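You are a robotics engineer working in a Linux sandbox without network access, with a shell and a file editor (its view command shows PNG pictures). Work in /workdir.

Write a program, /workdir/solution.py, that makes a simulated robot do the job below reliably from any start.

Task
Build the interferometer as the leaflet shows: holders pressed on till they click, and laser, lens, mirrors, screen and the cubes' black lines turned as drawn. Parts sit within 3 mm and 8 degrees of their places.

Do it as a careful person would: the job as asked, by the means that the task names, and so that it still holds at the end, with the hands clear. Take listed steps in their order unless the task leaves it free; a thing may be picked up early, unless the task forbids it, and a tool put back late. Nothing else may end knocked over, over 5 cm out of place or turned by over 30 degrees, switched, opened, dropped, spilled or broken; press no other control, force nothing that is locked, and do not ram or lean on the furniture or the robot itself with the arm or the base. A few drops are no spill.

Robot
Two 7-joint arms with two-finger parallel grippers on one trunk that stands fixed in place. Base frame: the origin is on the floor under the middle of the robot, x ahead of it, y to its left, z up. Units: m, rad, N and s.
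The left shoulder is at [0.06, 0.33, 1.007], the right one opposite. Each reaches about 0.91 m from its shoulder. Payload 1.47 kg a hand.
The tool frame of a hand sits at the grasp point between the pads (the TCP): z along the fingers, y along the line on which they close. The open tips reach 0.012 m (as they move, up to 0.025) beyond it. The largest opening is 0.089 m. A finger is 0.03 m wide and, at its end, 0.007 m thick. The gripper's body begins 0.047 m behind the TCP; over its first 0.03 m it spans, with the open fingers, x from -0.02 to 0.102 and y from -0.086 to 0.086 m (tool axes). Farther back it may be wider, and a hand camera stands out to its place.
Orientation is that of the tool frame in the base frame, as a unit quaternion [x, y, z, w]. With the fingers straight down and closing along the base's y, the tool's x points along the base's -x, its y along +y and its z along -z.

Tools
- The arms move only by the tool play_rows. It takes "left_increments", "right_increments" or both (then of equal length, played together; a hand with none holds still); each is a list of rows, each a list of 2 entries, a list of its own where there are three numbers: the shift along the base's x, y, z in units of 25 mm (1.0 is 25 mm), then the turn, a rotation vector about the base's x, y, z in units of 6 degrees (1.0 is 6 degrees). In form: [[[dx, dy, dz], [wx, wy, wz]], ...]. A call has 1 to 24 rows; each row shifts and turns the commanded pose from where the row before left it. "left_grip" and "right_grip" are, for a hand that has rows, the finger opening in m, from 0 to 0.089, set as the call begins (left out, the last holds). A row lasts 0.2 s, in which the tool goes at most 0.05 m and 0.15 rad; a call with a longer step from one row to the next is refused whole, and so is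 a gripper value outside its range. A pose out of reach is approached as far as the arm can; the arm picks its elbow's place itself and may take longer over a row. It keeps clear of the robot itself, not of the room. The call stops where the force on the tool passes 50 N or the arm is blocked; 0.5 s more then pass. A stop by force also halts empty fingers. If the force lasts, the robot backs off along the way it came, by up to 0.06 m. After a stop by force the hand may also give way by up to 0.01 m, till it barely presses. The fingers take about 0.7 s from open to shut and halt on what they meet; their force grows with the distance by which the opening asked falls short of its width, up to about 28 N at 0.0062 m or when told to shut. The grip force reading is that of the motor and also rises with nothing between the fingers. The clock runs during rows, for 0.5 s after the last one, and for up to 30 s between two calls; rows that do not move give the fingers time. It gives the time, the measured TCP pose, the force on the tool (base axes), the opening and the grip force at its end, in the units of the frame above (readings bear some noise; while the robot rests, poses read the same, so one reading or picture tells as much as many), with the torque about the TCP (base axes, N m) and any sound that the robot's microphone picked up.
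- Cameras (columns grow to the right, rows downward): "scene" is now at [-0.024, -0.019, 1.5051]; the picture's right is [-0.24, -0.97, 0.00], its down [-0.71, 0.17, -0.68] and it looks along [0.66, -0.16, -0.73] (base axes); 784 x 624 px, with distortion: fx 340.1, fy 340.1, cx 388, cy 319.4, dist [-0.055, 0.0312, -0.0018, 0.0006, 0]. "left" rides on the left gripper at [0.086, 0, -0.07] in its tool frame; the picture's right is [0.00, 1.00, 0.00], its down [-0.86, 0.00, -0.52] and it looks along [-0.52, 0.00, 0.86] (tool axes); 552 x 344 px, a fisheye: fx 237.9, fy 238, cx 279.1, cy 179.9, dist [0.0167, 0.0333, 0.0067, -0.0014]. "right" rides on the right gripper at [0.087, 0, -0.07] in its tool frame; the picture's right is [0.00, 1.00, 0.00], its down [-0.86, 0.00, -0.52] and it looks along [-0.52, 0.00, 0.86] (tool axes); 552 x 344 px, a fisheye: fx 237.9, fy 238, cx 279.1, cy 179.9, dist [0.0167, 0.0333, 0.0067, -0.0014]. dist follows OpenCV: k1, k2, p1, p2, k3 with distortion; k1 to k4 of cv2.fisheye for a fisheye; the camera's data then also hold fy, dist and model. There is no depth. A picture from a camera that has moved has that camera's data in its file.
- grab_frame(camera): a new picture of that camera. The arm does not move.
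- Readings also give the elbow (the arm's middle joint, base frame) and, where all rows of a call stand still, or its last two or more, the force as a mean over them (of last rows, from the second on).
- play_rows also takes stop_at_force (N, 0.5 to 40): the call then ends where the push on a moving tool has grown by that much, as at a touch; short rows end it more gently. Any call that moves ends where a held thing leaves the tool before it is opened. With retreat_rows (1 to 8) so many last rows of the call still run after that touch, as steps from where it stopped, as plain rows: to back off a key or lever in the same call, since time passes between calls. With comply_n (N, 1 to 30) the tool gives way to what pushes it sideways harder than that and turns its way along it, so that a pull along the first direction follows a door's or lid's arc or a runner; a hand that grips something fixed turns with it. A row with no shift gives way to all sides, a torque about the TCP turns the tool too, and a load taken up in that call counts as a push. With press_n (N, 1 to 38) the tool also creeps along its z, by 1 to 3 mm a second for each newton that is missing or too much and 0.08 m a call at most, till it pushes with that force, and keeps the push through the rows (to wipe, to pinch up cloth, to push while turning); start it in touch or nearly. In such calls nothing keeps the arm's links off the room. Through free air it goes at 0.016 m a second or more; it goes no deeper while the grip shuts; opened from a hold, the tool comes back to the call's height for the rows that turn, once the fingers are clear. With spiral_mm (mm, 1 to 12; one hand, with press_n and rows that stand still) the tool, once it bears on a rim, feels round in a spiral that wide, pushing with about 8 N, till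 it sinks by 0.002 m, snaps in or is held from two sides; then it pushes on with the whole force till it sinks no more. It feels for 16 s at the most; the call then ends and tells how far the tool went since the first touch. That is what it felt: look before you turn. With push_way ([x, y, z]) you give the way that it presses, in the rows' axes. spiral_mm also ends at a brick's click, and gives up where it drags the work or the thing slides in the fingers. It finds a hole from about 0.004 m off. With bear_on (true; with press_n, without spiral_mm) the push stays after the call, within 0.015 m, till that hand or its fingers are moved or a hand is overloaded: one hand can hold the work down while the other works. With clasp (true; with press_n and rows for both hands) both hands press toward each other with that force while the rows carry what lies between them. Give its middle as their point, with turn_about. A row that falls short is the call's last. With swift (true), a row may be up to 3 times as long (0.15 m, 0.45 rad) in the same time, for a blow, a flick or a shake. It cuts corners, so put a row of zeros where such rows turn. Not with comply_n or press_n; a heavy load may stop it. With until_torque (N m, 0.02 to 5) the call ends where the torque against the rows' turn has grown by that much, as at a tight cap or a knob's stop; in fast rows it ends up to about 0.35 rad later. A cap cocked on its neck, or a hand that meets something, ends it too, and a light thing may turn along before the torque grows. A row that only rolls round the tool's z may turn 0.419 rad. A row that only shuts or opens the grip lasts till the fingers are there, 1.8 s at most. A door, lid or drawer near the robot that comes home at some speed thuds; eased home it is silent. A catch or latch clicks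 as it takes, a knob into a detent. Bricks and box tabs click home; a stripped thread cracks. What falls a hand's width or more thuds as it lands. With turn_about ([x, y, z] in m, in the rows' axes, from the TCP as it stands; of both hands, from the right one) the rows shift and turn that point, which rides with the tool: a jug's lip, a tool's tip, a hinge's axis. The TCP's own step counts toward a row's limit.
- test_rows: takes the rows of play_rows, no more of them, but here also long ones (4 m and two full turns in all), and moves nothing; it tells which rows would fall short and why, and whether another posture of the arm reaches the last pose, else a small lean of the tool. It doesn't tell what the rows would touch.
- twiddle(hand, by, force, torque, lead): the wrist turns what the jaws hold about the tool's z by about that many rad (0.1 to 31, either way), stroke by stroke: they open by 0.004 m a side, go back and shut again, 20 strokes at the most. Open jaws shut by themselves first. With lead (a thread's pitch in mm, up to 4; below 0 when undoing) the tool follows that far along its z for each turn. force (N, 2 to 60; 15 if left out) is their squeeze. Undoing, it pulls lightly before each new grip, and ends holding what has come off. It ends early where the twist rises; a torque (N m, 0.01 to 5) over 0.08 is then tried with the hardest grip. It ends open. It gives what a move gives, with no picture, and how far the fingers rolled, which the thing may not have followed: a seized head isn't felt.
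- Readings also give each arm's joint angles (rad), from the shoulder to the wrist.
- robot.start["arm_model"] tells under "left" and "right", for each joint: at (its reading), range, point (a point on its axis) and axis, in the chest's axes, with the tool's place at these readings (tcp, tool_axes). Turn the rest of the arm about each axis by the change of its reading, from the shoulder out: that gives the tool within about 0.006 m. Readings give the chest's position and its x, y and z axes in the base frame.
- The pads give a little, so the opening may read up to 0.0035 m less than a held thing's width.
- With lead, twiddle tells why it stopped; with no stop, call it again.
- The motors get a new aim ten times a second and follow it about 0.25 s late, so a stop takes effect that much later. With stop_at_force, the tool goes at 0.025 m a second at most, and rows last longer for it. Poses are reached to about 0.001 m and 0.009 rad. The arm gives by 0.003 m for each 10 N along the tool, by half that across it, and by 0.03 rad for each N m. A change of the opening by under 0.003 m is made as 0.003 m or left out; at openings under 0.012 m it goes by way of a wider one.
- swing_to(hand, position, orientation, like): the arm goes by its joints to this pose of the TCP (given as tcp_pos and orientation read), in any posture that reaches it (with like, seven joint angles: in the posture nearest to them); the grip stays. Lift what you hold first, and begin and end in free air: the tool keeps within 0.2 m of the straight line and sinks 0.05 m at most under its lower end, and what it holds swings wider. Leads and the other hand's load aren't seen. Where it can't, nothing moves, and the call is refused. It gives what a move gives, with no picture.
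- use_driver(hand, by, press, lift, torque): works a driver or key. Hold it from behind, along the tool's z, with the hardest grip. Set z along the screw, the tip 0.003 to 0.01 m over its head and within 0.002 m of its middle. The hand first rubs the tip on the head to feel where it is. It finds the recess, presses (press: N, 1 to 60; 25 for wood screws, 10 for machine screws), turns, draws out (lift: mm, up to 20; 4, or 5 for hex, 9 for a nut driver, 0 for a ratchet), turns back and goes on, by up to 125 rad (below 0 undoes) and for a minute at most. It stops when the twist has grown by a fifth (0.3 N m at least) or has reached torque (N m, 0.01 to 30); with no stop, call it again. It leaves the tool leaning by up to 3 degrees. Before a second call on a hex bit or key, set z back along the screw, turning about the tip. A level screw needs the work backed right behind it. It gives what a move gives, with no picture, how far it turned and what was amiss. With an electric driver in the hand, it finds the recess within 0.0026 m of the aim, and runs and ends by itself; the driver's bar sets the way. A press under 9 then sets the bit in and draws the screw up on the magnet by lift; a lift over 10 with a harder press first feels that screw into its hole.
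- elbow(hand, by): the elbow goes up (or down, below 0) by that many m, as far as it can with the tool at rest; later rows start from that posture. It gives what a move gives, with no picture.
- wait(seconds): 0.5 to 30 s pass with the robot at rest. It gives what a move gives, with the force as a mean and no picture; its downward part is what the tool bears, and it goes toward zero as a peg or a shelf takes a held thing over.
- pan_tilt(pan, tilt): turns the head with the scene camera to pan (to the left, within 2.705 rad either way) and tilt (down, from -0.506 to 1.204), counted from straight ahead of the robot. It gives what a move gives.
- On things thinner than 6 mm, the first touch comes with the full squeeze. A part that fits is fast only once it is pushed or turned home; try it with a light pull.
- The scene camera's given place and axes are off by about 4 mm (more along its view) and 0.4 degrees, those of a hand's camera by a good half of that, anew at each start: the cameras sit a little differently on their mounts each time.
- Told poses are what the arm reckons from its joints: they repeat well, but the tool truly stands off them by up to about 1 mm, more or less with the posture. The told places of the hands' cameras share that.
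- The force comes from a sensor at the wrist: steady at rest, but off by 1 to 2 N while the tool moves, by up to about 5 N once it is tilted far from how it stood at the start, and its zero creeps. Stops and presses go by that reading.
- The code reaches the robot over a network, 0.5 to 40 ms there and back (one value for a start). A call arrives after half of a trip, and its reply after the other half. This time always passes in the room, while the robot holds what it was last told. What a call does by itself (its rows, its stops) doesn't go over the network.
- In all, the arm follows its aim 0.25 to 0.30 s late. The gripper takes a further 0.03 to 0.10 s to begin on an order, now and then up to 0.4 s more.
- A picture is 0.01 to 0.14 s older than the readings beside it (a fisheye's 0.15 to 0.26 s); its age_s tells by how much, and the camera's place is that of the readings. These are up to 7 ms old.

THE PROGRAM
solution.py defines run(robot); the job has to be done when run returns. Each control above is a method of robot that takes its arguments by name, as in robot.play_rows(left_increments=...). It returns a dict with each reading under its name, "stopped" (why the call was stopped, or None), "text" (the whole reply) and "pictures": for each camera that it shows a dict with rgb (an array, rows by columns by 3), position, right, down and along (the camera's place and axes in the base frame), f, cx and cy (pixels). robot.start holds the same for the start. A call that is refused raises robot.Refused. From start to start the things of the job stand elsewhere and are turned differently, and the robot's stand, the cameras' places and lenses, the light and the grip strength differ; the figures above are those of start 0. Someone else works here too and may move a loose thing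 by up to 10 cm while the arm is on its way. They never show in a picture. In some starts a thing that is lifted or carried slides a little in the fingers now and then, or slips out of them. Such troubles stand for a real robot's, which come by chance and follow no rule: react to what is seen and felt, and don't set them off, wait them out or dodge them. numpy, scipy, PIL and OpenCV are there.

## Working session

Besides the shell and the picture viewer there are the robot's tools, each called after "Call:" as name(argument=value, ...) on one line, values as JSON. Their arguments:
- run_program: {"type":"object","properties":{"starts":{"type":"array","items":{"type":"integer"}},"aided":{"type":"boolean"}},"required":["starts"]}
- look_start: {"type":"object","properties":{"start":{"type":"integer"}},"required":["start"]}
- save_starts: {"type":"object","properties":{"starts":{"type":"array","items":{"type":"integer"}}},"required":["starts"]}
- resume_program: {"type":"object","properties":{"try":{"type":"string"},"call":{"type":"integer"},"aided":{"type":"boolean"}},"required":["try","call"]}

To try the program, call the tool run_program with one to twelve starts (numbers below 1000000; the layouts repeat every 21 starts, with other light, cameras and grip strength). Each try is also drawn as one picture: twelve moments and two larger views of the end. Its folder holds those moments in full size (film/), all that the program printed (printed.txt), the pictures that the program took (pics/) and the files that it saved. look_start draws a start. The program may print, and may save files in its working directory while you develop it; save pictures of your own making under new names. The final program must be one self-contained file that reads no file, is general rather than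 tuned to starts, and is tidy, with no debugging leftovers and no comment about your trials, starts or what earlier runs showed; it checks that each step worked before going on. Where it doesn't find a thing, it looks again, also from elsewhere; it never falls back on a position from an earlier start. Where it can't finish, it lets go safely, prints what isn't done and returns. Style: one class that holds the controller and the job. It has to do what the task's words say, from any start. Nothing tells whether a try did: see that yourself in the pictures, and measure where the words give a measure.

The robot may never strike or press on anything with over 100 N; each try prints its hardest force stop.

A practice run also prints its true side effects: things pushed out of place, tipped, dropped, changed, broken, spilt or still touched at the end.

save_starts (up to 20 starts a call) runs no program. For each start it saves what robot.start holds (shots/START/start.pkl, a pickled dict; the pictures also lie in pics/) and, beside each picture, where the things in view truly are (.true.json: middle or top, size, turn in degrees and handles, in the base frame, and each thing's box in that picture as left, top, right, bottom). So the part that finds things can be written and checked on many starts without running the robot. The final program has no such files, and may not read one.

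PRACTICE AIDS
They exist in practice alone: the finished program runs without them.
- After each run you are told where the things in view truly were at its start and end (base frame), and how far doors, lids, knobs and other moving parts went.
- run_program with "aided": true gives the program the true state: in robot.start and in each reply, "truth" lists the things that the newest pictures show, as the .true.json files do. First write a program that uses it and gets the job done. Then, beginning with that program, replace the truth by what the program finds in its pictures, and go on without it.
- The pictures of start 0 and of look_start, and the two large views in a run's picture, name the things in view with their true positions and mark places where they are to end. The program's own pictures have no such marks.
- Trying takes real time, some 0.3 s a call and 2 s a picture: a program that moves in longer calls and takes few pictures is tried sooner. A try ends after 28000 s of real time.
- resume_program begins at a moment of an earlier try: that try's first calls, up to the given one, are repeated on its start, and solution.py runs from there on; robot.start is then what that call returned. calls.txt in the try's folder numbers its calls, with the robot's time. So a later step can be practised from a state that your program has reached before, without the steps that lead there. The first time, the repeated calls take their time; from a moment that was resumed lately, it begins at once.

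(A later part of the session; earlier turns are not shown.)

```bash
cd /workdir && cat dev/p2.py dev/p2b.py
```

```text
# ---------------------------------------------------------------- things on the table

# How many mm and degrees a part may be off, along and about x, y and z.
RESTING, SEATED = (6, 6, 0.5, 0.3, 0.3, 8), (0.7, 0.7, 3, 0.5, 0.5, 8)
LEANING, GRIPPED = (4, 4, 4, 5, 5, 5), (0.7, 0.3, 0.7, 0.3, 0.7, 1)
WORKSPACE = np.stack(np.broadcast_arrays(
    np.arange(0.38, 1.06, 3 * MM)[:, None], np.arange(-0.85, 0.35, 3 * MM), 0.0), -1)


def colour_map(views, bounds, level):
    """How well the views agree on a colour, over the workspace at a level."""
    points = WORKSPACE + level * Z
    total, count = np.zeros((2,) + points.shape[:-1])
    for view in views:
        pixels = project(view, points)
        clear = sample(view.open, pixels)
        total += clear * has_colour(sample(view.tint, pixels), bounds)
        count += clear
    return total / np.maximum(count, min(len(views), 2))


def large_patches(mask):
    """The places of the workspace that lie in large connected patches of a mask."""
    _, labels, stats, _ = cv2.connectedComponentsWithStats(np.uint8(mask))
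    return np.float32(WORKSPACE[(labels > 0) & (stats[labels, cv2.CC_STAT_AREA] > 600)][:, :2])


def bench_outline(views, level):
    top = colour_map(views, BENCH_COLOUR, level)
    return cv2.convexHull(large_patches(cv2.blur(top, (3, 3)) > 0.5))


def leaflet_points(views, board, level):
    """Points on the leaflet, which leans back from the long white edge behind the board."""
    behind = put(inverse(board), WORKSPACE)[..., 1] > BOARD_SIZE[1] / 2 + 0.03
    paper = large_patches(behind & (colour_map(views, WHITE, level) > 0.4))
    if not len(paper):
        return np.zeros((0, 3))
    corners = cv2.approxPolyDP(cv2.convexHull(paper), 0.008, True)[:, 0]
    sides, back = np.roll(corners, -1, 0) - corners, board[:3, 1]
    front = np.argmax(np.abs(sides @ board[:2, 0]) - 2 * (corners + sides / 2) @ back[:2])
    edge = corners[front] + np.linspace(-0.03, 1.03, 50)[:, None] * sides[front]
    rise = np.arange(0, 0.3, 0.01)[:, None, None] * (Z + 0.25 * back)
    return (np.c_[edge, np.full(len(edge), level)] + rise).reshape(-1, 3)


def colour_peaks(views, bounds, level):
    """Places on a level where a patch of a colour shows, the clearest first."""
    match = cv2.GaussianBlur(colour_map(views, bounds, level), (0, 0), 1.3)
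    peaks = match > np.maximum(0.3, 0.6 * maximum_filter(match, 7))
    return spread_out(WORKSPACE[peaks][np.argsort(-match[peaks])] + level * Z, 0.018)


def colour_clouds(views, bounds, floor):
    """Places over a floor that lie amid a patch of a colour in all views, the clearest first."""
    levels = floor + np.arange(4, 110, 8) * MM
    match = np.array([cv2.GaussianBlur(colour_map(views, bounds, z), (0, 0), 3) for z in levels])
    amid = match > np.maximum(0.15, 0.88 * maximum_filter(match.max(0), 11))
    return (WORKSPACE + levels[:, None, None, None] * Z)[amid][np.argsort(-match[amid])]


def spun(model, pose, angles):
    """A part's pose, turned about the vertical by each of some angles in degrees."""
    return [turned(pose, put(pose, model.middle), angle * DEG * Z) for angle in angles]


def locate(model, pose, views, things, reach, swing, spread=RESTING):
    """The score and pose of the best match within `reach` and `swing` degrees of a pose."""
    rim = pose[2, 3] + model.sink if model in RACKED and is_standing(pose) else 0.0
    views = [aimed(view, things, put(pose, model.middle), rim) for view in views]
    if abs(pose[2, 2]) > 0.99:
        swing = min(swing, 180 / model.ways) if model.ways else 0
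    poses = spun(model, pose, np.arange(-swing, swing + 1, 10))
    score, pose = best_match(model, poses, views, reach)
    if score < 0.2:
        return score, pose
    pose = best_match(model, spun(model, pose, (-5, -2.5, 0, 2.5, 5)), views, 2 * MM)[1]
    pose = fit_part(model, pose, views, spread)
    return likeness(model, pose, views)[0], pose


def stances(model, seat):
    """The poses of a part in a seat: the screen may lean, and a mirror may face the wrong way."""
    if model is SCREEN:
        return [seat @ pose_of(turn=lean * DEG * X) for lean in (0, 3.5, -3.5, 7, -7)]
    return spun(model, seat, (0, 180) if model is MIRROR else [0])


def locate_seated(model, seat, views, things):
    """The score and pose of the best match for a part in a seat. Its marks must not belie it."""
    matches = [locate(model, pose, views, things, 0.002, 20, SEATED)
               for pose in stances(model, seat)]
    score, pose = max(matches, key=lambda match: match[0] - 50 * norm((match[1] - seat)[:2, 3]))
    return score * (model is SCREEN or marking(model, pose, views, things) > 0.8 * UNMARKED), pose


def locate_held(model, taken, width, view, caution):
    """The pose of a part between the pads: as it was taken, unless it has clearly slid or swung.

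    It goes by the edges clear of the pads, and little by colour, as the faces glare so close up.
    """
    pivot, across, matches = put(taken, model.contact), view.hand[:3, 1], [(LIKE, taken)]
    aside = np.abs(put(inverse(view.hand) @ taken, model.edges[:, :3])[:, 1])
    model = changed(model, edges=model.edges[np.abs(aside - width / 2) > 1.2 * MM])
    view = changed(view, colour_weight=0.25)
    ahead, shifts = unit(np.cross(across, Z)), np.arange(-2, 2, 0.5)[:, None] * MM * Z
    for slide, swing, _ in lattice(np.arange(0, 37, 4) * MM, np.arange(-16, 17, 4) * DEG):
        pose = shifted(turned(taken, pivot, swing * across), -slide * Z)
        if slide or swing:
            pose = shifted(pose, shifts[likeness(model, pose, [view], shifts).argmax()])
        pose = fit_part(model, pose, [view], GRIPPED, np.c_[ahead, across, np.cross(ahead, across)])
        doubt = caution * (0.08 * bool(slide or swing) + 2 * slide + 1.2 * abs(swing))
        matches.append((likeness(model, pose, [view])[0] - doubt, pose))
    return best_of(matches)[1]


def rough_likeness(model, places, turns, views, blur):
    """The likeness for many places of a part's middle and turns of it, whatever may hide it."""
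    def mean(which, values, weights):
        return (np.bincount(which, values * weights, len(places))
                / (np.bincount(which, weights, len(places)) + 1e-6))

    def pixels_of(which, points):
        arms = np.einsum('nij,nj->ni', matrices[which], points - model.middle)
        return project(view, places[which] + arms)

    def values_at(image, pixels):
        columns, rows = np.clip(pixels + 0.5, 0, np.array(image.shape[1::-1]) - 1).astype(int).T
        return image[rows, columns]

    edges, spots, matrices, total = model.edges[::3], model.spots[::2], turns.as_matrix(), 0
    for view in views:
        sight = unit(turns.inv().apply(view.pose[:3, 3] - places))
        one, other = sight @ edges[:, 6:9].T > 0, sight @ edges[:, 9:12].T > 0
        which, shown = np.nonzero(np.where(edges[:, 12] > 0, one != other, one | other))
        pixels = pixels_of(which, edges[shown, :3])
        run = pixels_of(which, edges[shown, :3] + edges[shown, 3:6]) - pixels
        grain = values_at(cv2.GaussianBlur(view.grain, (0, 0), blur), pixels)
        edge = mean(which, with_grain(unit(run)[:, ::-1] * [-1, 1], grain), norm(run))
        areas = sight @ spots[:, 3:6].T * spots[:, 6]
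        which, shown = np.nonzero(areas > 0)
        tint = values_at(view.tint, pixels_of(which, spots[shown, :3]))
        colour = mean(which, has_colour(tint, spots[shown, 7:]), np.sqrt(areas[areas > 0]))
        total += np.sqrt(np.maximum(edge, 0.01)) * colour
    return total


def guess_poses(model, places, floor, views, chance):
    """Likely poses of a part that may lie anyhow over a floor, with its middle near some places.

    Of many guesses, the better ones are varied and compared again, ever more finely.
    """
    def over_floor(places, turns):
        depths = (turns.as_matrix()[:, 2] @ (model.middle - model.corners).T).max(1)
        return np.c_[places[:, :2], np.maximum(places[:, 2], floor + depths - MM)]

    count = 6000
    rests = Rotation.from_matrix(chance.choice(model.rests, count)[:, :3, :3])
    leans = chance.normal(size=(count, 3)) * chance.choice([0, 10, 30], (count, 1)) * DEG
    spins = chance.uniform(0, 2 * np.pi, (count, 1)) * Z
    turns = Rotation.from_rotvec(spins) * Rotation.from_rotvec(leans) * rests
    places = over_floor(chance.choice(places, count), turns)
    scores = rough_likeness(model, places, turns, views, 4)
    for count, blur in ((240, 3.5), (120, 3), (80, 2.5), (60, 2), (40, 1.5), (30, 1), (20, 0.7)):
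        best = np.repeat(np.argsort(-scores)[:count], 24)
        change = chance.normal(size=(len(best), 6)) * blur
        change[::24] = 0
        turns = Rotation.from_rotvec(change[:, 3:] * 2.5 * DEG) * turns[best]
        places = over_floor(places[best] + change[:, :3] * MM, turns)
        scores = rough_likeness(model, places, turns, views, blur)
        best = scores.reshape(count, 24).argmax(1) + 24 * np.arange(count)
        places, turns, scores = places[best], turns[best], scores[best]
    return [pose_of(*guess) @ pose_of(-model.middle) for guess in zip(places, turns.as_rotvec())]


def levelled(model, pose):
    """A part's pose, tilted into the nearest way in which it rests on a level floor."""
    up = max((pose[:3, :3] @ rest[2, :3] for rest in model.rests), key=Z.dot)
    return turned(pose, put(pose, model.middle), Rotation.align_vectors(Z, up)[0].as_rotvec())


def locate_anyhow(model, places, floor, views, things, chance):
    """The pose of the best match near some places, for a part that may lie anyhow."""
    def merit(pose):
        length = sum(outline(view, pose, showing(model, pose, view)[0])[2].sum() for view in sights)
        return likeness(model, pose, sights)[0] * length ** 0.3 * (1 + 0.003 * pose[2, 2])

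    def is_possible(pose):
        return put(pose, model.corners)[:, 2].min() > floor - 6 * MM

    sights, guesses = [aimed(view, things, places.mean(0)) for view in views], []
    for _ in range(3):
        guesses += guess_poses(model, places, floor, views, chance)
        pose = max((fit_part(model, guess, sights, LEANING) for guess in guesses), key=merit)
        places, flips = [put(pose, model.middle)], list(pose @ flips_about(model.middle))
        guesses = list(filter(is_possible, flips + [levelled(model, flip) for flip in flips]))
        if likeness(model, pose, sights)[0] < 0.7 * LIKE:
            break
    return max(guesses, key=merit, default=pose)


def right_way_round(model, pose, views, things, former):
    """Of the poses that give a part the same outline, the one that its marks bear out.

    Where they don't tell, it is taken to stand, or else to have turned least from a former pose.
    """
    def merit(twin):
        return (marking(model, twin, views, things) + 0.1 * is_standing(twin)
                + 0.01 * np.trace(inverse(former) @ twin))

    return max(pose @ model.twins, key=merit)


def credit(model, pose, views, things):
    """A match's likeness, lessened where much of it would be hidden or inside other things.

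    The screen is so plain that it resembles many a thing, and has to show its cross.
    """
    sights = [aimed(view, things, put(pose, model.middle)) for view in views]
    shown = np.mean([showing(model, pose, view)[2] for view in sights])
    spots = model.spots[model.spots[:, 2] >= model.sink * is_standing(pose)]
    core, inside = put(pose, spots[:, :3] - 2 * MM * spots[:, 3:6]), False
    for thing in things:
        planes = moved_planes(thing.pose, thing.kind.planes)
        inside |= (planes[..., :3] @ core.T < planes[..., 3:]).all(1).any(0)
    score = likeness(model, pose, sights)[0]
    if model is SCREEN:
        score *= score * min(1, 0.2 + 1.5 * marking(model, pose, views, things))
    return score * min(1, shown / 0.6) * max(0, 1 - 5 * np.mean(inside))


def best_of(matches):
    return max(matches, key=lambda match: match[0], default=(0, None))


def masked(view, bench, things):
    """The view, with some things and all that is beyond the table's points counted as covered."""
    mask, pixels = np.zeros_like(view.open), project(view, bench)
    patches = [(pixels[norm(pixels - view.centre) < 400], 1)]
    for pixels, value in patches + [(project(view, points_of([thing])), 0) for thing in things]:
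        if len(pixels):
            cv2.fillConvexPoly(mask, cv2.convexHull(np.int32(pixels)), value)
    return changed(view, open=view.open * mask)


def loose_part(model, pose):
    """A part on the table. Once it is built in, `step` holds its entry of the leaflet."""
    return Record(kind=model, pose=pose, step=None)


def search_parts(model, views, floor, things, allowed):
    """What looks like a kind of part standing on a floor at allowed places, the best first."""
    def free(place, others):
        return allowed(place) and all(
            norm((place - other.pose[:3, 3])[:2]) > 0.028 for other in others)

    def hindrance(view):
        around = project(view, peak + 0.025 * np.array([0 * X, X, Y, -X, -Y]))
        return norm(view.pose[:3, 3] - peak) / (sample(view.open, around).mean() ** 2 + 0.01)

    matches, parts = [], []
    for peak in colour_peaks(views, model.colour, floor + model.contact[2]):
        if free(peak, things):
            best = sorted(views, key=hindrance)[:3]
            matches.append(locate(model, upright((*peak[:2], floor), 0), best, things, 0.014, 180))
    for score, pose in sorted(matches, key=lambda match: -match[0]):
        if score > LIKE and free(pose[:3, 3], things + parts):
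            parts.append(loose_part(model, pose))
    return parts


def points_of(things):
    return np.vstack([np.zeros((0, 3))] + [put(t.pose, t.kind.edges[:, :3]) for t in things])


def settled(part):
    """A part's pose, made quite upright if it stands."""
    if not is_standing(part.pose):
        return part.pose
    contact = part.kind.contact
    return upright(put(part.pose, contact), yaw_of(part.pose)) @ pose_of(-contact)


# ---------------------------------------------------------------- the arm

UPPER_ARM, FOREARM, FOREARM_SLANT = 0.2977, 0.3512, 12.75 * DEG
WRIST_BACK, WRIST_ASIDE, FULL_STRETCH = 0.2468, 0.076, 0.64
PAD_SPOTS = lattice(np.arange(-14, 15) * MM, np.r_[1:6, 6:17:2] * MM).T[:2]
LEANS = np.array([hand_pose(0 * Z, 0, lean * DEG) for lean in range(0, 360, 6)])


def posture(shoulder, hand):
    """With the elbow up: the wrist's distance from the shoulder, its bend and its roll."""
    fingers = hand[:3, 2]
    flange = hand[:3, 3] - WRIST_BACK * fingers - shoulder
    forearm = unit(flange * [1, 1, 0])
    for _ in range(4):
        aside = unit(forearm - (forearm @ fingers) * fingers)
        wrist = flange - WRIST_ASIDE * aside
        stretch, line = norm(wrist), unit(wrist)
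        dip = FOREARM_SLANT + np.arccos(min(
            (stretch ** 2 + FOREARM ** 2 - UPPER_ARM ** 2) / (2 * stretch * FOREARM), 1))
        forearm = np.cos(dip) * line + np.sin(dip) * unit(line[2] * line - Z)
    bend = np.arccos(forearm @ fingers) * np.sign(aside[:2] @ flange[:2])
    return stretch, bend, np.arctan2(aside @ hand[:3, 1], aside @ hand[:3, 0])


def strain(shoulder, hand):
    """How awkward a pose is for the arm: 0 is easy, infinite is out of the question."""
    stretch, bend, roll = posture(shoulder, hand)
    if stretch > FULL_STRETCH or bend < 10 * DEG or abs(roll) > 160 * DEG:
        return np.inf
    return (max(0, stretch - 0.620) / 0.01 + max(0, 28 - bend / DEG) / 6
            + (abs(roll) / np.pi) ** 2)


def clearance(hand, opening, points):
    """The least gap between the hand and some points, as it comes straight down to a pose."""
    points = points[(norm(points - hand[:3, 3]) < 0.3) & (points[:, 2] > hand[2, 3] - 0.045)]
    boxes = hand_boxes(opening)
    local = put(inverse(hand), np.vstack([points - drop * Z for drop in (0, 0.012, 0.03, 0.055)]))
    local = local[(np.abs(local - [0.03, 0, -0.14]) < [0.09, 0.11, 0.18]).all(1)]
    beyond = np.abs(local[:, None] - boxes.mean(1)) - (boxes[:, 1] - boxes[:, 0]) / 2
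    return norm(np.maximum(beyond, 0)).min(initial=1.0)


def by_cost(options, *tolls):
    """The options that can be afforded, the cheapest first, with some tolls added to their cost.

    A toll is a function of an option, and is only worked out where it matters.
    """
    queue = sorted((option.cost, i, 0) for i, option in enumerate(options))
    while queue and queue[0][0] < np.inf:
        cost, i, paid = heapq.heappop(queue)
        if paid < len(tolls):
            heapq.heappush(queue, (cost + tolls[paid](options[i]), i, paid + 1))
        else:
            yield changed(options[i], cost=cost)


def holds_at(hand, width, cost):
    """The holds with the hand at a pose in a part's frame: opening amply, or just enough."""
    return [Record(hand=hand, width=width, opening=width + play, cost=cost + more, stopover=None)
            for play, more in ((14 * MM, 0), (7 * MM, 3)) if width + play < WIDE_OPEN]


def grasps(model):
    """The holds on a standing part, with the pads on its contact point."""
    holds = []
    for lean in np.arange(0, 46, 2.5) * DEG:
        past = (model.contact[2] - model.tips - 15 * MM * np.sin(lean)) / np.cos(lean)
        for heading, width in model.grips:
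            hand = hand_pose(model.contact, heading, lean) @ pose_of((past - tip_length(width)) * Z)
            holds += holds_at(hand, width, lean / (8 * DEG))
    return holds


def pad_places(handle, hand, rests):
    """Shifts a hand at a part's handle so that the pads cover that, and nothing wider.

    rests tells for each pose of the part how far below the handle the fingers may reach. Gives
    poses of the hand in the part's frame, each with how far within the pads the handle then is:
    the best of all, the best with the fingers kept high, and that with them kept to either side.
    """
    (x, past), width = PAD_SPOTS, handle.width
    margins, low = np.minimum(15 * MM - np.abs(x), past) - 0.01 * np.abs(x), False
    for pose, depth in rests:
        aside, across, along = -(pose @ hand)[2, :3]
        reach = x * aside + past * along + 15 * MM * abs(aside)
        margins[reach + (width / 2 + 7 * MM) * abs(across) > min(depth, 17 * MM)] = 0
        low |= reach > 5 * MM
    wider = put(inverse(hand), handle.wider)[..., None]
    margins[((np.abs(wider[:, 0] - x) < 17.5 * MM) & (wider[:, 2] < past + 2.5 * MM)).any(0)] = 0
    best = {np.argmax(margins * choice) for choice in (1, ~low, x > 9 * MM, x < -9 * MM)}
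    return [(hand @ pose_of((x[i], 0, past[i] - tip_length(width))), margins[i])
            for i in best if margins[i] > 0]


def pinches(model, poses, floor_under, exact):
    """The holds with which the hand comes from above at each of some poses of a part."""
    holds, ups = [], np.array(poses)[:, 2]
    for handle in (handle for handle in model.handles if handle.exact or not exact):
        places = (poses @ handle.pose)[:, :3, 3]
        rests = list(zip(poses, places[:, 2] - floor_under(places) - 0.3 * MM))
        doubt = 30 * norm(handle.pose[:3, 3] - model.middle) + 2 * (not handle.exact)
        for hand in handle.pose @ LEANS:
            _, across, along, _ = (ups @ hand).T
            if along.max() < -0.4 and np.abs(across).max() < 0.72:
                cost = doubt + 6 * sum(1 + along + np.abs(across))
                for pose, margin in pad_places(handle, hand, rests):
                    holds += holds_at(pose, handle.width, cost + 6 * MM / margin)
    return holds


def touches(part):
    """The holds, of no width, in which the tips of the shut fingers rest on top of a part."""
    spots = put(part.pose, part.kind.spots[part.kind.spots[:, 3:6] @ part.pose[2, :3] > 0.55, :3])
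    spots = spots[spots[:, 2] > spots[:, 2].max() - 3 * MM]
    middle, holds = put(part.pose, part.kind.middle), []
    for spot in spread_out(spots[np.argsort(norm(spots - middle))], 0.015):
        for heading, lean, _ in lattice(range(0, 360, 15), range(-18, 67, 6)) * DEG:
            rim = 15 * MM * np.sign(lean) * X - tip_length(0) * Z
            hand = hand_pose(spot, heading, lean) @ pose_of(rim)
            holds.append(Record(hand=inverse(part.pose) @ hand, width=0, opening=MM,
                                cost=3 * abs(lean) + 50 * norm(spot - middle)))
    return holds


def one_of_each_turn(holds, field):
    """The holds, without those in which a pose is turned as in an earlier one."""
    turns = []
    for hold in holds:
        turn = getattr(hold, field)[:3, :3]
        if not any(np.allclose(turn, other) for other in turns):
            turns.append(turn)
            yield hold


def within_reach(shoulder, hand):
    """The pose, drawn toward the shoulder if it is too far out."""
    inward = unit((shoulder - hand[:3, 3] + WRIST_BACK * hand[:3, 2]) * [1, 1, 0])
    return shifted(hand, 1.1 * max(0, posture(shoulder, hand)[0] - FULL_STRETCH) * inward)


def path_between(start, goal, shoulder, stride, sweep=0.13):
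    """Poses in short steps from one to another, turning about z the way that the wrist allows."""
    ahead = np.arctan2(*((start + goal)[:3, 3] / 2 - shoulder)[1::-1])
    spin = wrap(heading_of(goal) - ahead) - wrap(heading_of(start) - ahead)
    tilt, shift = turn_of(upright(0 * Z, -spin) @ goal @ inverse(start)), (goal - start)[:3, 3]
    count = int(np.ceil(max(norm(shift) / stride, (np.hypot(spin, norm(tilt))
                                                   + abs(tilt[2])) / sweep, 1e-6)))
    return [upright(start[:3, 3] + share * shift, share * spin) @ pose_of(turn=share * tilt)
            @ shifted(start, -start[:3, 3]) for share in np.arange(1, count + 1) / count]


def row_between(start, goal):
    return [((goal - start)[:3, 3] / 0.025).round(6).tolist(),
            (turn_of(goal @ inverse(start)) / (6 * DEG)).round(6).tolist()]
```

```bash
cd /workdir && sed -n 1,480p dev/p3.py
```

```text
# ---------------------------------------------------------------- the job

REST = [[0.0, 0.0, 0.0], [0.0, 0.0, 0.0]]
TRIES = 30  # at most, for one entry of the leaflet
MISSES = 15  # at most, without a good grip between them
STOPOVER_COST = 8
SIDES = 'left', 'right'
PARKING = {'left': (0.33, 0.48, 1.1), 'right': (0.45, -0.6, 1.05)}
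HOME = {side: hand_pose((0.66, y, 1.05), 0, 20 * DEG) for side, y in zip(SIDES, (0.27, -0.27))}
OVERVIEW = [(-0.25, 0.02), (-0.03, -0.15), (0.28, -0.08), (0.24, 0.1)]  # in the board's frame


class Builder:
    """Drives the robot and builds the interferometer. A step that fails raises RuntimeError."""

    def __init__(self, robot):
        self.robot = robot
        self.reading = robot.start
        self.shoulders = {side: np.add(robot.start['arm_model'][side]['point'][1],
                                       robot.start['chest position']) for side in SIDES}
        self.side = 'left'
        self.aim = self.hand()
        self.tare = np.zeros(3)
        self.mount_errors = {side: np.eye(4) for side in SIDES}
        self.level = BENCH_HEIGHT
        self.board = self.bench = None
        self.leaflet = np.zeros((0, 3))
        self.parts, self.sockets, self.lost = [], [], []
        self.held = self.hold = self.grip = self.first_grip = None
        self.misses = 0
        self.chance = np.random.default_rng(0)

    # ------------------------------------------------------------ moving

    @property
    def shoulder(self):
        return self.shoulders[self.side]

    def read(self, name):
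        """A reading of the arm that is at work."""
        return np.array(self.reading[f'{self.side}_{name}'])

    def play(self, rows, opening=None, **options):
        options[f'{self.side}_increments'] = rows
        if opening:
            options[f'{self.side}_grip'] = float(min(opening, WIDE_OPEN))
        self.reading = self.robot.play_rows(**options)

    def hand(self):
        turn = Rotation.from_quat(self.read('orientation'))
        return pose_of(self.read('tcp_pos'), turn.as_rotvec())

    def force(self):
        return self.read('force') - self.tare

    def bearing(self, place):
        return np.arctan2(*(place - self.shoulder)[1::-1])

    def move(self, *goals, stride=0.04, opening=None, touch=None, rests=1):
        """Takes the hand through some poses. Tells whether it got there without a stop."""
        poses = [self.aim]
        for goal in goals:
            for pose in path_between(poses[-1], goal, self.shoulder, stride):
                poses += path_between(poses[-1], within_reach(self.shoulder, pose), self.shoulder,
                                      0.048, 0.145)
            poses.append(poses[-1])
        poses = poses[:-1] + poses[-1:] * rests
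        options = {'stop_at_force': touch} if touch else {}
        for first in range(0, len(poses) - 1, 24):
            batch = poses[first:first + 25]
            rows = list(map(row_between, batch, batch[1:]))
            self.play(rows, None if self.held else opening, **options)
            self.aim = batch[-1]
            if self.reading['stopped'] or not (is_near(self.aim, self.hand(), gap=0.015)
                                               or norm(self.force()) > 8):
                self.aim = self.hand()
                return False
        return True

    def go(self, *goals, **how):
        """A move through free air, which has to arrive."""
        if not self.move(*goals, **how):
            raise RuntimeError(self.reading['stopped'] or 'the arm fell short')
        error = inverse(self.aim) @ self.hand()
        share = 0.5 if norm(error[:3, 3]) < 2.5 * MM else 0.9
        self.aim = self.aim @ pose_of(share * error[:3, 3], share * turn_of(error))

    def go_exactly(self, goal, tolerance=0.8 * MM, **how):
        for _ in range(3):
            error = inverse(goal) @ self.hand()
            if norm(error[:3, 3]) > tolerance or norm(turn_of(error)) > tolerance / 0.1:
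                self.go(goal, **how)

    def set_fingers(self, opening):
        self.play([REST] * 3, opening)

    def others(self, part=None):
        return [other for other in self.parts if other is not part and other is not self.held]

    def raised(self, hand, lowest):
        """A pose over the hand's at which something, now at the height `lowest`, clears all."""
        tops = [part.pose[2, 3] + part.kind.height * max(0, part.pose[2, 2])
                for part in self.others()]
        return shifted(hand, max(0, max(tops + [self.level + 0.085]) + 0.015 - lowest) * Z)

    def lowest(self, hand):
        """The lowest height of the hand at a pose, with what it holds."""
        points = corners_of(hand_boxes(0.03))
        if self.held:
            points = np.vstack([points, put(self.grip, self.held.kind.corners)])
        return put(hand, points)[:, 2].min()

    def clear(self, hand):
        """A pose over the hand's at which the hand and what it holds are above all things."""
        return self.raised(hand, self.lowest(hand))

    def swing_home(self):
        """Swings the arm to a pose high over the table, with its elbow up."""
        home = HOME[self.side]
        self.reading = self.robot.swing_to(
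            hand=self.side, position=home[:3, 3].tolist(), like=[0, 0, 0, 1.6, 0, 1.3, 0],
            orientation=Rotation.from_matrix(home[:3, :3]).as_quat().tolist())
        self.aim = self.hand()

    def unwind(self):
        """Gets the arm out of a twisted posture, well above the table."""
        height = HOME[self.side][2, 3]
        self.move(shifted(self.aim, (height - self.aim[2, 3]) * Z), stride=0.025)
        if self.hand()[2, 3] > height - 0.05:
            self.swing_home()

    def use_arm(self, side):
        """Has an arm at work over the table, and the other one parked beside the robot."""
        if side != self.side:
            place, roll = PARKING[self.side], heading_of(self.aim) - self.bearing(self.aim[:3, 3])
            self.move(self.clear(self.aim), hand_pose(place, self.bearing(place) + roll))
            self.side = side
            self.aim = self.hand()
            self.swing_home()

    def travel(self, goal, **how):
        """Up, across and down to a pose. A hand that leans far straightens up for the way."""
        if not self.held and np.abs(self.read('joint angles'))[[2, 4]].max() > 80 * DEG:
            self.unwind()
        ends = [self.aim, goal]
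        way = [self.clear(end) for end in ends]
        if max(end[2, 2] for end in ends) > -np.cos(47 * DEG):
            way[1:1] = [self.clear(hand_pose(end[:3, 3], heading_of(end))) for end in way]
        way = [pose for pose in way if not any(np.allclose(pose, end, atol=MM) for end in ends)]
        self.go(*way, goal, rests=3, **how)
        self.tare = self.read('force')

    def ease(self):
        """Takes the push off the hand, which stays where it is."""
        for _ in range(3):
            if norm(self.force()) > 3:
                self.move(self.hand(), stride=0.006)

    # ------------------------------------------------------------ looking

    def look(self):
        """A view from where the hand is. It also follows the board, where that shows."""
        picture = self.robot.grab_frame(camera=self.side)['pictures'][self.side]
        view = make_view(picture, self.hand(), self.read('width'), self.mount_errors[self.side])
        top, view.board, yaws = self.level + BOARD_THICKNESS, None, np.arange(-180, 180, 2.5) * DEG
        if self.board is not None:
            view.board = fit_board(view, upright((*self.board[:2, 3], top), yaw_of(self.board)))
            yaws = yaws[np.abs(wrap(yaws - yaw_of(self.board))) < 45 * DEG]
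        if view.board is None:
            view.board = fit_board(view, search_board(view, top, yaws), (9 * MM, 7 * MM, 5 * MM))
        if view.board is not None:
            self.set_board(view.board)
        return view

    def set_board(self, board):
        for part in self.parts:
            if part.step:
                part.pose = board @ inverse(self.board) @ part.pose
        self.board = board

    def look_at(self, place, distance=0.27, swing=0.0, slant=False):
        """A view of a place from above or aslant, with the hand turned by `swing` from ahead."""
        def stand(back, lean):
            hand = hand_pose(place + back * inward, heading, lean * DEG)
            return Record(hand=self.clear(hand @ pose_of(-CAMERA - distance * sight)),
                          cost=30 * back + lean / 100)

        def trouble(option):
            return (min(strain(self.shoulder, option.hand), 99)
                    + 99 * (clearance(option.hand, WIDE_OPEN, self.leaflet) < 0.03))

        sight = unit(np.array([-0.6, 0, 0.8] if slant else [-0.3, 0, 0.95]))
        inward, heading = unit((self.shoulder - place) * [1, 1, 0]), self.bearing(place) + swing
        stands = [stand(back, lean) for back in np.arange(0, 0.4, 0.02)
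                  for lean in range(0 if slant else 10, 46, 5)]
        self.travel(next(by_cost(stands, trouble)).hand, opening=WIDE_OPEN)
        return self.look()

    def look_around(self, place):
        """Close views of a place, aslant from three sides and from above."""
        side = np.sign(wrap(heading_of(self.aim) - self.bearing(place))) or 1
        offset = self.chance.uniform(-25, 25)
        return [self.look_at(place, 0.19, (side * swing + offset) * DEG, slant)
                for swing, slant in ((115, True), (50, False), (0, True), (-115, True))]

    def on_board(self, x, y, z=0.0):
        return put(self.board, np.array([x, y, z]))

    def find_board(self):
        """Finds the board from high above. Gives the view that shows it."""
        for aside in (0, 0.17, -0.15):
            self.travel(shifted(HOME[self.side], aside * Y), opening=WIDE_OPEN)
            view = self.look()
            if view.board is not None:
                return view
        raise RuntimeError('the board was not found')

    def calibrate(self):
        """Measures how the camera sits on the hand, by the board's dots and a touch of its top."""
        self.use_arm('right')
        views = [self.find_board()]
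        board = upright(self.board[:3, 3], yaw_of(self.board))
        for swing in (-100, 100, 0):
            hand = hand_pose(put(board, np.array([0, -0.05, 0.16])),
                             yaw_of(board) + (90 + swing) * DEG)
            self.go(hand, rests=3)
            views.append(self.look())
        if any(view.board is None or norm((view.board - board)[:3, 3]) > 0.015 for view in views):
            raise RuntimeError('the views of the board disagree')
        seen = fit_mount(views, board)[1][2, 3]
        top = shifted(hand, (seen + tip_length(0.02) - hand[2, 3]) * Z)
        self.go(shifted(top, 0.01 * Z), opening=0.02)
        missed = self.move(shifted(top, -0.012 * Z), stride=0.002, touch=3)
        felt = self.hand()[2, 3] - tip_length(0.02)
        self.go(shifted(hand, -0.04 * Z), opening=WIDE_OPEN, rests=3)
        if missed or self.look().board is None or norm((self.board - board)[:3, 3]) > 0.015:
            raise RuntimeError('the board was not felt where it was seen')
        self.mount_errors['right'], self.board = fit_mount(views, board, felt)
        self.level = self.board[2, 3] - BOARD_THICKNESS
        for view in views:
            view.pose = view.told @ self.mount_errors['right']
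        return views

    def is_on_board(self, points, margin=0.0):
        return (np.abs(put(inverse(self.board), points)[..., :2]) < BOARD_SIZE / 2 + margin).all(-1)

    def bench_margin(self, place):
        """How far a place is within the table's edge."""
        return cv2.pointPolygonTest(self.bench, tuple(map(float, place[:2])), True)

    def floor_under(self, points):
        """The height of the table, the board or a rack's plate under some points."""
        floor = BOARD_THICKNESS * self.is_on_board(points)
        for socket in self.sockets:
            local = (points - socket.pose[:3, 3]) @ socket.pose[:3, :2]
            on_plate = (np.abs(local) < -socket.kind.corners[0, :2]).all(-1)
            floor = np.maximum(floor, RACK_FLOOR * on_plate)
        return self.level + floor

    def loose(self, model):
        return [part for part in self.parts if part.kind is model and not part.step]

    def missing(self, model):
        return (sum(step.kind is model for step in STEPS)
                - sum(part.kind is model for part in self.parts))

    def search(self, model, views):
        """Adds what the views show of a kind's missing parts, standing beside the board."""
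        mirrors = np.array([part.pose[:2, 3] for part in self.loose(MIRROR)])

        def allowed(place):
            if model is SCREEN and len(mirrors) and norm(mirrors - place[:2]).min() > 0.13:
                return False
            return self.bench_margin(place) > 0.008 and not self.is_on_board(place)

        floor = self.level + (RACK_FLOOR if model in RACKED else 0)
        self.parts += search_parts(model, views, floor, self.parts, allowed)[:self.missing(model)]

    def survey(self, views):
        """Looks over the table around the board, and from further sides while parts are missing."""
        for swing in (0, 70 * DEG, -70 * DEG):
            views = views + [self.look_at(self.on_board(*spot), swing=swing) for spot in OVERVIEW]
            if self.bench is None:
                self.bench = bench_outline(views, self.level)
                self.leaflet = leaflet_points(views, self.board, self.level)
            for model in KINDS:
                if self.missing(model):
                    self.search(model, views)
            if not any(self.missing(model) for model in KINDS):
                break
        self.sockets = [self.socket_of(part) for part in self.parts if part.kind in RACKED]

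    def socket_of(self, part):
        """The socket in which a part stands. The racks lie about the same way as the board."""
        yaw = yaw_of(self.board) + wrap(yaw_of(part.pose) - yaw_of(self.board), 90 * DEG)
        return Record(kind=SOCKETS[part.kind.name], pose=upright(part.pose[:3, 3], yaw))

    def lose(self, part):
        """Notes that a part has to be looked for."""
        self.parts = [other for other in self.parts if other is not part]
        self.lost.insert(0, part)

    def free_sockets(self, model):
        """The poses in the racks that would take a kind of part and are empty."""
        return [socket.pose for socket in self.sockets if socket.kind is SOCKETS.get(model.name)
                and not any(norm((p.pose - socket.pose)[:3, 3]) < 0.01 for p in self.others())]

    def can_rest(self, model, pose):
        """Whether a part at a pose is borne by something, and not sunk into the table or board."""
        points = put(pose, model.edges[:, :3])
        heights = points[:, 2] - self.floor_under(points)
        gaps = KDTree(points_of(self.others() + self.sockets)).query(points)[0]
        return np.mean(heights < -6 * MM) < 0.2 and min(heights.min(), gaps.min()) < 8 * MM

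    def match_anyhow(self, model, guesses, views, place, radius):
        """The score and pose of the best match near a place: at some guesses, or lying anyhow."""
        def rated(pose):
            pose = right_way_round(model, pose, views, things, guesses[0])
            return credit(model, pose, views, things) * (1 + self.can_rest(model, pose)) / 2, pose

        things, bench = self.others() + self.sockets, self.bench_spots(0.01, 0)
        cloud = colour_clouds([masked(view, bench, self.others()) for view in views], model.colour,
                              self.level)
        cloud = cloud[norm((cloud - place)[:, :2]) < radius]
        cloud = cloud[KDTree(self.leaflet).query(cloud)[0] > 0.02]
        best = best_of(rated(locate(model, pose, views, self.others(), 0.01, 180)[1])
                       for pose in guesses if norm((put(pose, model.middle) - place)[:2]) < radius)
        for middle in sorted(spread_out(cloud, 0.04), key=lambda point: norm(point - place))[:16]:
            near = cloud[norm(cloud - middle) < 0.04]
            best = best_of([best, rated(locate_anyhow(
                model, near, self.floor_under(near).min(), views, things, self.chance))])
            if best[0] > 2 * LIKE:
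                break
        return best

    def examine(self, model, guesses, place):
        """Looks for a part around a place, and again from close by if it lies off the middle."""
        for radius in (0.16, 0.04):
            score, pose = self.match_anyhow(model, guesses, self.look_around(place), place, radius)
            if score < 0.7 * LIKE or norm((put(pose, model.middle) - place)[:2]) < 0.03:
                break
            guesses, place = [pose], put(pose, model.middle)
        return score, pose

    def bench_spots(self, gap, margin):
        spots = lattice(np.arange(0.38, 1.06, gap), np.arange(-0.85, 0.35, gap)) + self.level * Z
        return spots[[self.bench_margin(spot) > margin for spot in spots]]

    def find(self, step):
        """Looks for a part that has gone: where it was last seen, then all over the table.

        Now and then, after several misses, it looks on past a match, which may be a false one.
        """
        model, best = step.kind, (LIKE, None)
        lost = [part for part in self.lost if part.kind is model]
        guesses = [part.pose for part in lost]
        for seat in [self.drawn(step)] + self.free_sockets(model):
            guesses += stances(model, seat)
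        places = [np.array([*middle_of(part)[:2], self.level + 0.02]) for part in lost]
        if not self.loose(model):
            nearest = (places or [self.board[:3, 3]])[0]
            spots = np.array(sorted(self.bench_spots(0.04, 0.06), key=lambda s: norm(s - nearest)))
            places += spread_out(spots, 0.17)[len(places[:1]):]
        for place in places:
            best = best_of([best, self.examine(model, guesses, place)])
            if best[0] > (2.2 if self.misses % 5 == 4 else 1.3) * LIKE:
                break
        if best[1] is not None:
            self.parts.append(loose_part(model, best[1]))
            found = min(lost, key=lambda part: norm((part.pose - best[1])[:2, 3]), default=None)
            self.lost = [part for part in self.lost if part is not found]
        elif not self.loose(model):
            self.misses += 3

    # ------------------------------------------------------------ planning

    def stack(self, stud):
        """What has been built on a stud, from the holder up."""
        return sorted((part for part in self.parts if part.step and part.step.stud == stud),
                      key=lambda part: part.pose[2, 3])

    def undone(self):
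        return [step for step in STEPS if not any(part.step is step for part in self.parts)]

    def drawn(self, step, spin=0.0):
        """The pose that the leaflet gives to a step's part, turned on by `spin`."""
        height = sum(below.kind.seat for below in STEPS[:STEPS.index(step)]
                     if below.stud == step.stud)
        place = self.on_board(*np.multiply(STUDS[step.stud], MM)) + height * Z
        return upright(place, yaw_of(self.board) + step.turn + spin)

    def obstacles(self, part):
        """Points on all that the hand must keep clear of while it handles a part."""
        rim = np.linspace(-1, 1, 61)[:, None, None] * np.array([X, X, Y, Y]) + [Y, -Y, X, -X]
        edge = put(self.board, rim.reshape(-1, 3) * [*BOARD_SIZE / 2, 0]) - 4 * MM * Z
        racks = points_of(self.sockets)
        racks = racks[racks[:, 2] > self.level + RACK_FLOOR + 3 * MM]
        parts = [changed(other, pose=self.drawn(other.step)) if other.step else other
                 for other in self.others(part)]
        return np.vstack([self.leaflet, edge, racks, points_of(parts)])

    def effort(self, pose, hold, points):
        """How hard it is to have a part at a pose with a hold, and to open the fingers there."""
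        hand = pose @ hold.hand
        effort = max(strain(self.shoulder, h) for h in (hand, self.raised(hand, pose[2, 3])))
        if effort == np.inf:
            return effort
        corners = corners_of(hand_boxes(hold.opening))
        heights = put(hand, corners)[:, 2] - self.floor_under(put(hand, corners))
        if (heights < np.where(corners[:, 2] < -0.03, 5 * MM, -MM)).any():
            return np.inf
        own = norm((points - pose[:3, 3])[:, :2]) < 0.033
        own &= (points[:, 2] < pose[2, 3] + 0.032) & self.is_seated(pose)
        least = 2 * MM / (1 + self.misses)
        if clearance(hand, hold.width, points[own]) < 0.4 * least:
            return np.inf
        gap = clearance(hand, hold.opening, points[~own])
        return np.inf if gap < least else effort + (max(0, 12 * MM - gap) / (4 * MM)) ** 2

    def is_seated(self, pose):
        """Whether a part at a pose stands in a rack or on another part."""
        return is_standing(pose) and pose[2, 3] > self.level + 3 * MM

    def best_spin(self, step, hold, points):
        """Of the turns that look as drawn, the one that is easiest to reach, after its effort."""
        return min((self.effort(self.drawn(step, spin), hold, points), spin)
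                   for spin in np.linspace(0, 2 * np.pi, step.kind.ways or 12, endpoint=False))

    def easiest(self, holds, start, points, *tolls):
        """Holds on a part at a pose, the easiest first. After a miss, chance has a say in that."""
        return by_cost(holds, lambda hold: self.chance.uniform(0, self.misses),
                       lambda hold: self.effort(start, hold, points), *tolls)

    def shortlist(self, holds, start, points, count=16):
        return list(islice(one_of_each_turn(self.easiest(holds, start, points), 'hand'), count))

    def plan_fit(self, step, start, points):
        """The best hold with which a part goes straight to its place, or None."""
        holds = []
        if is_standing(start):
            holds = grasps(step.kind)
        elif step.kind in TOPPLING:
            holds = pinches(step.kind, (start, self.drawn(step)), self.floor_under, exact=True)
        return next(self.easiest(holds, start, points,
                                 lambda hold: self.best_spin(step, hold, points)[0]), None)

    def free_spots(self, points):
        """Places with room around them, off the table's edge and in easy reach, the best first."""
        spots = self.bench_spots(0.02, 0.04)
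        spots = spots[~self.is_on_board(spots, 0.04)]
        room = KDTree(np.vstack([points, points_of(self.lost)])[:, :2]).query(spots[:, :2])[0]
        reach = np.maximum(*(norm((spots - self.shoulders[side])[:, :2])
                             for side in ('right', self.side)))
        margins = [self.bench_margin(spot) for spot in spots]
        merit = (np.minimum(room, 0.09) + (room > 0.05) + 0.5 * np.minimum(margins, 0.12)
                 + (reach < 0.76) - 0.3 * np.abs(reach - 0.52))
        return spread_out(spots[np.argsort(-merit)], 0.08)[:4]

    def resting_places(self, step, points):
        """For each way that a step's part can rest, the poses in which it may be set down."""
        model, spots = step.kind, self.free_spots(points)
        for rest in model.rests:
            places = [shifted(rest, spot - put(rest, model.height / 2 * Z) * [1, 1, 0])
                      for spot in spots]
            angles = range(0, 360, 180 if model is SCREEN and is_standing(rest) else 30)
            if model in TOPPLING and is_standing(rest):
                sockets = sorted(self.free_sockets(model),
                                 key=lambda pose: norm(pose[:3, 3] - self.shoulder))
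                places = [self.drawn(step)] + sockets[:3]
            yield [turned(place, put(place, model.height / 2 * Z), angle * DEG * Z)
                   for place in places for angle in angles]

    def stopovers(self, holds, goals, points):
        """For each goal in reach, the best of some holds, with that goal as its stopover."""
        plans = [next(by_cost([changed(hold, stopover=goal) for hold in holds],
                              lambda hold: self.effort(hold.stopover, hold, points)), None)
                 for goal in goals]
        return list(filter(None, plans))
```

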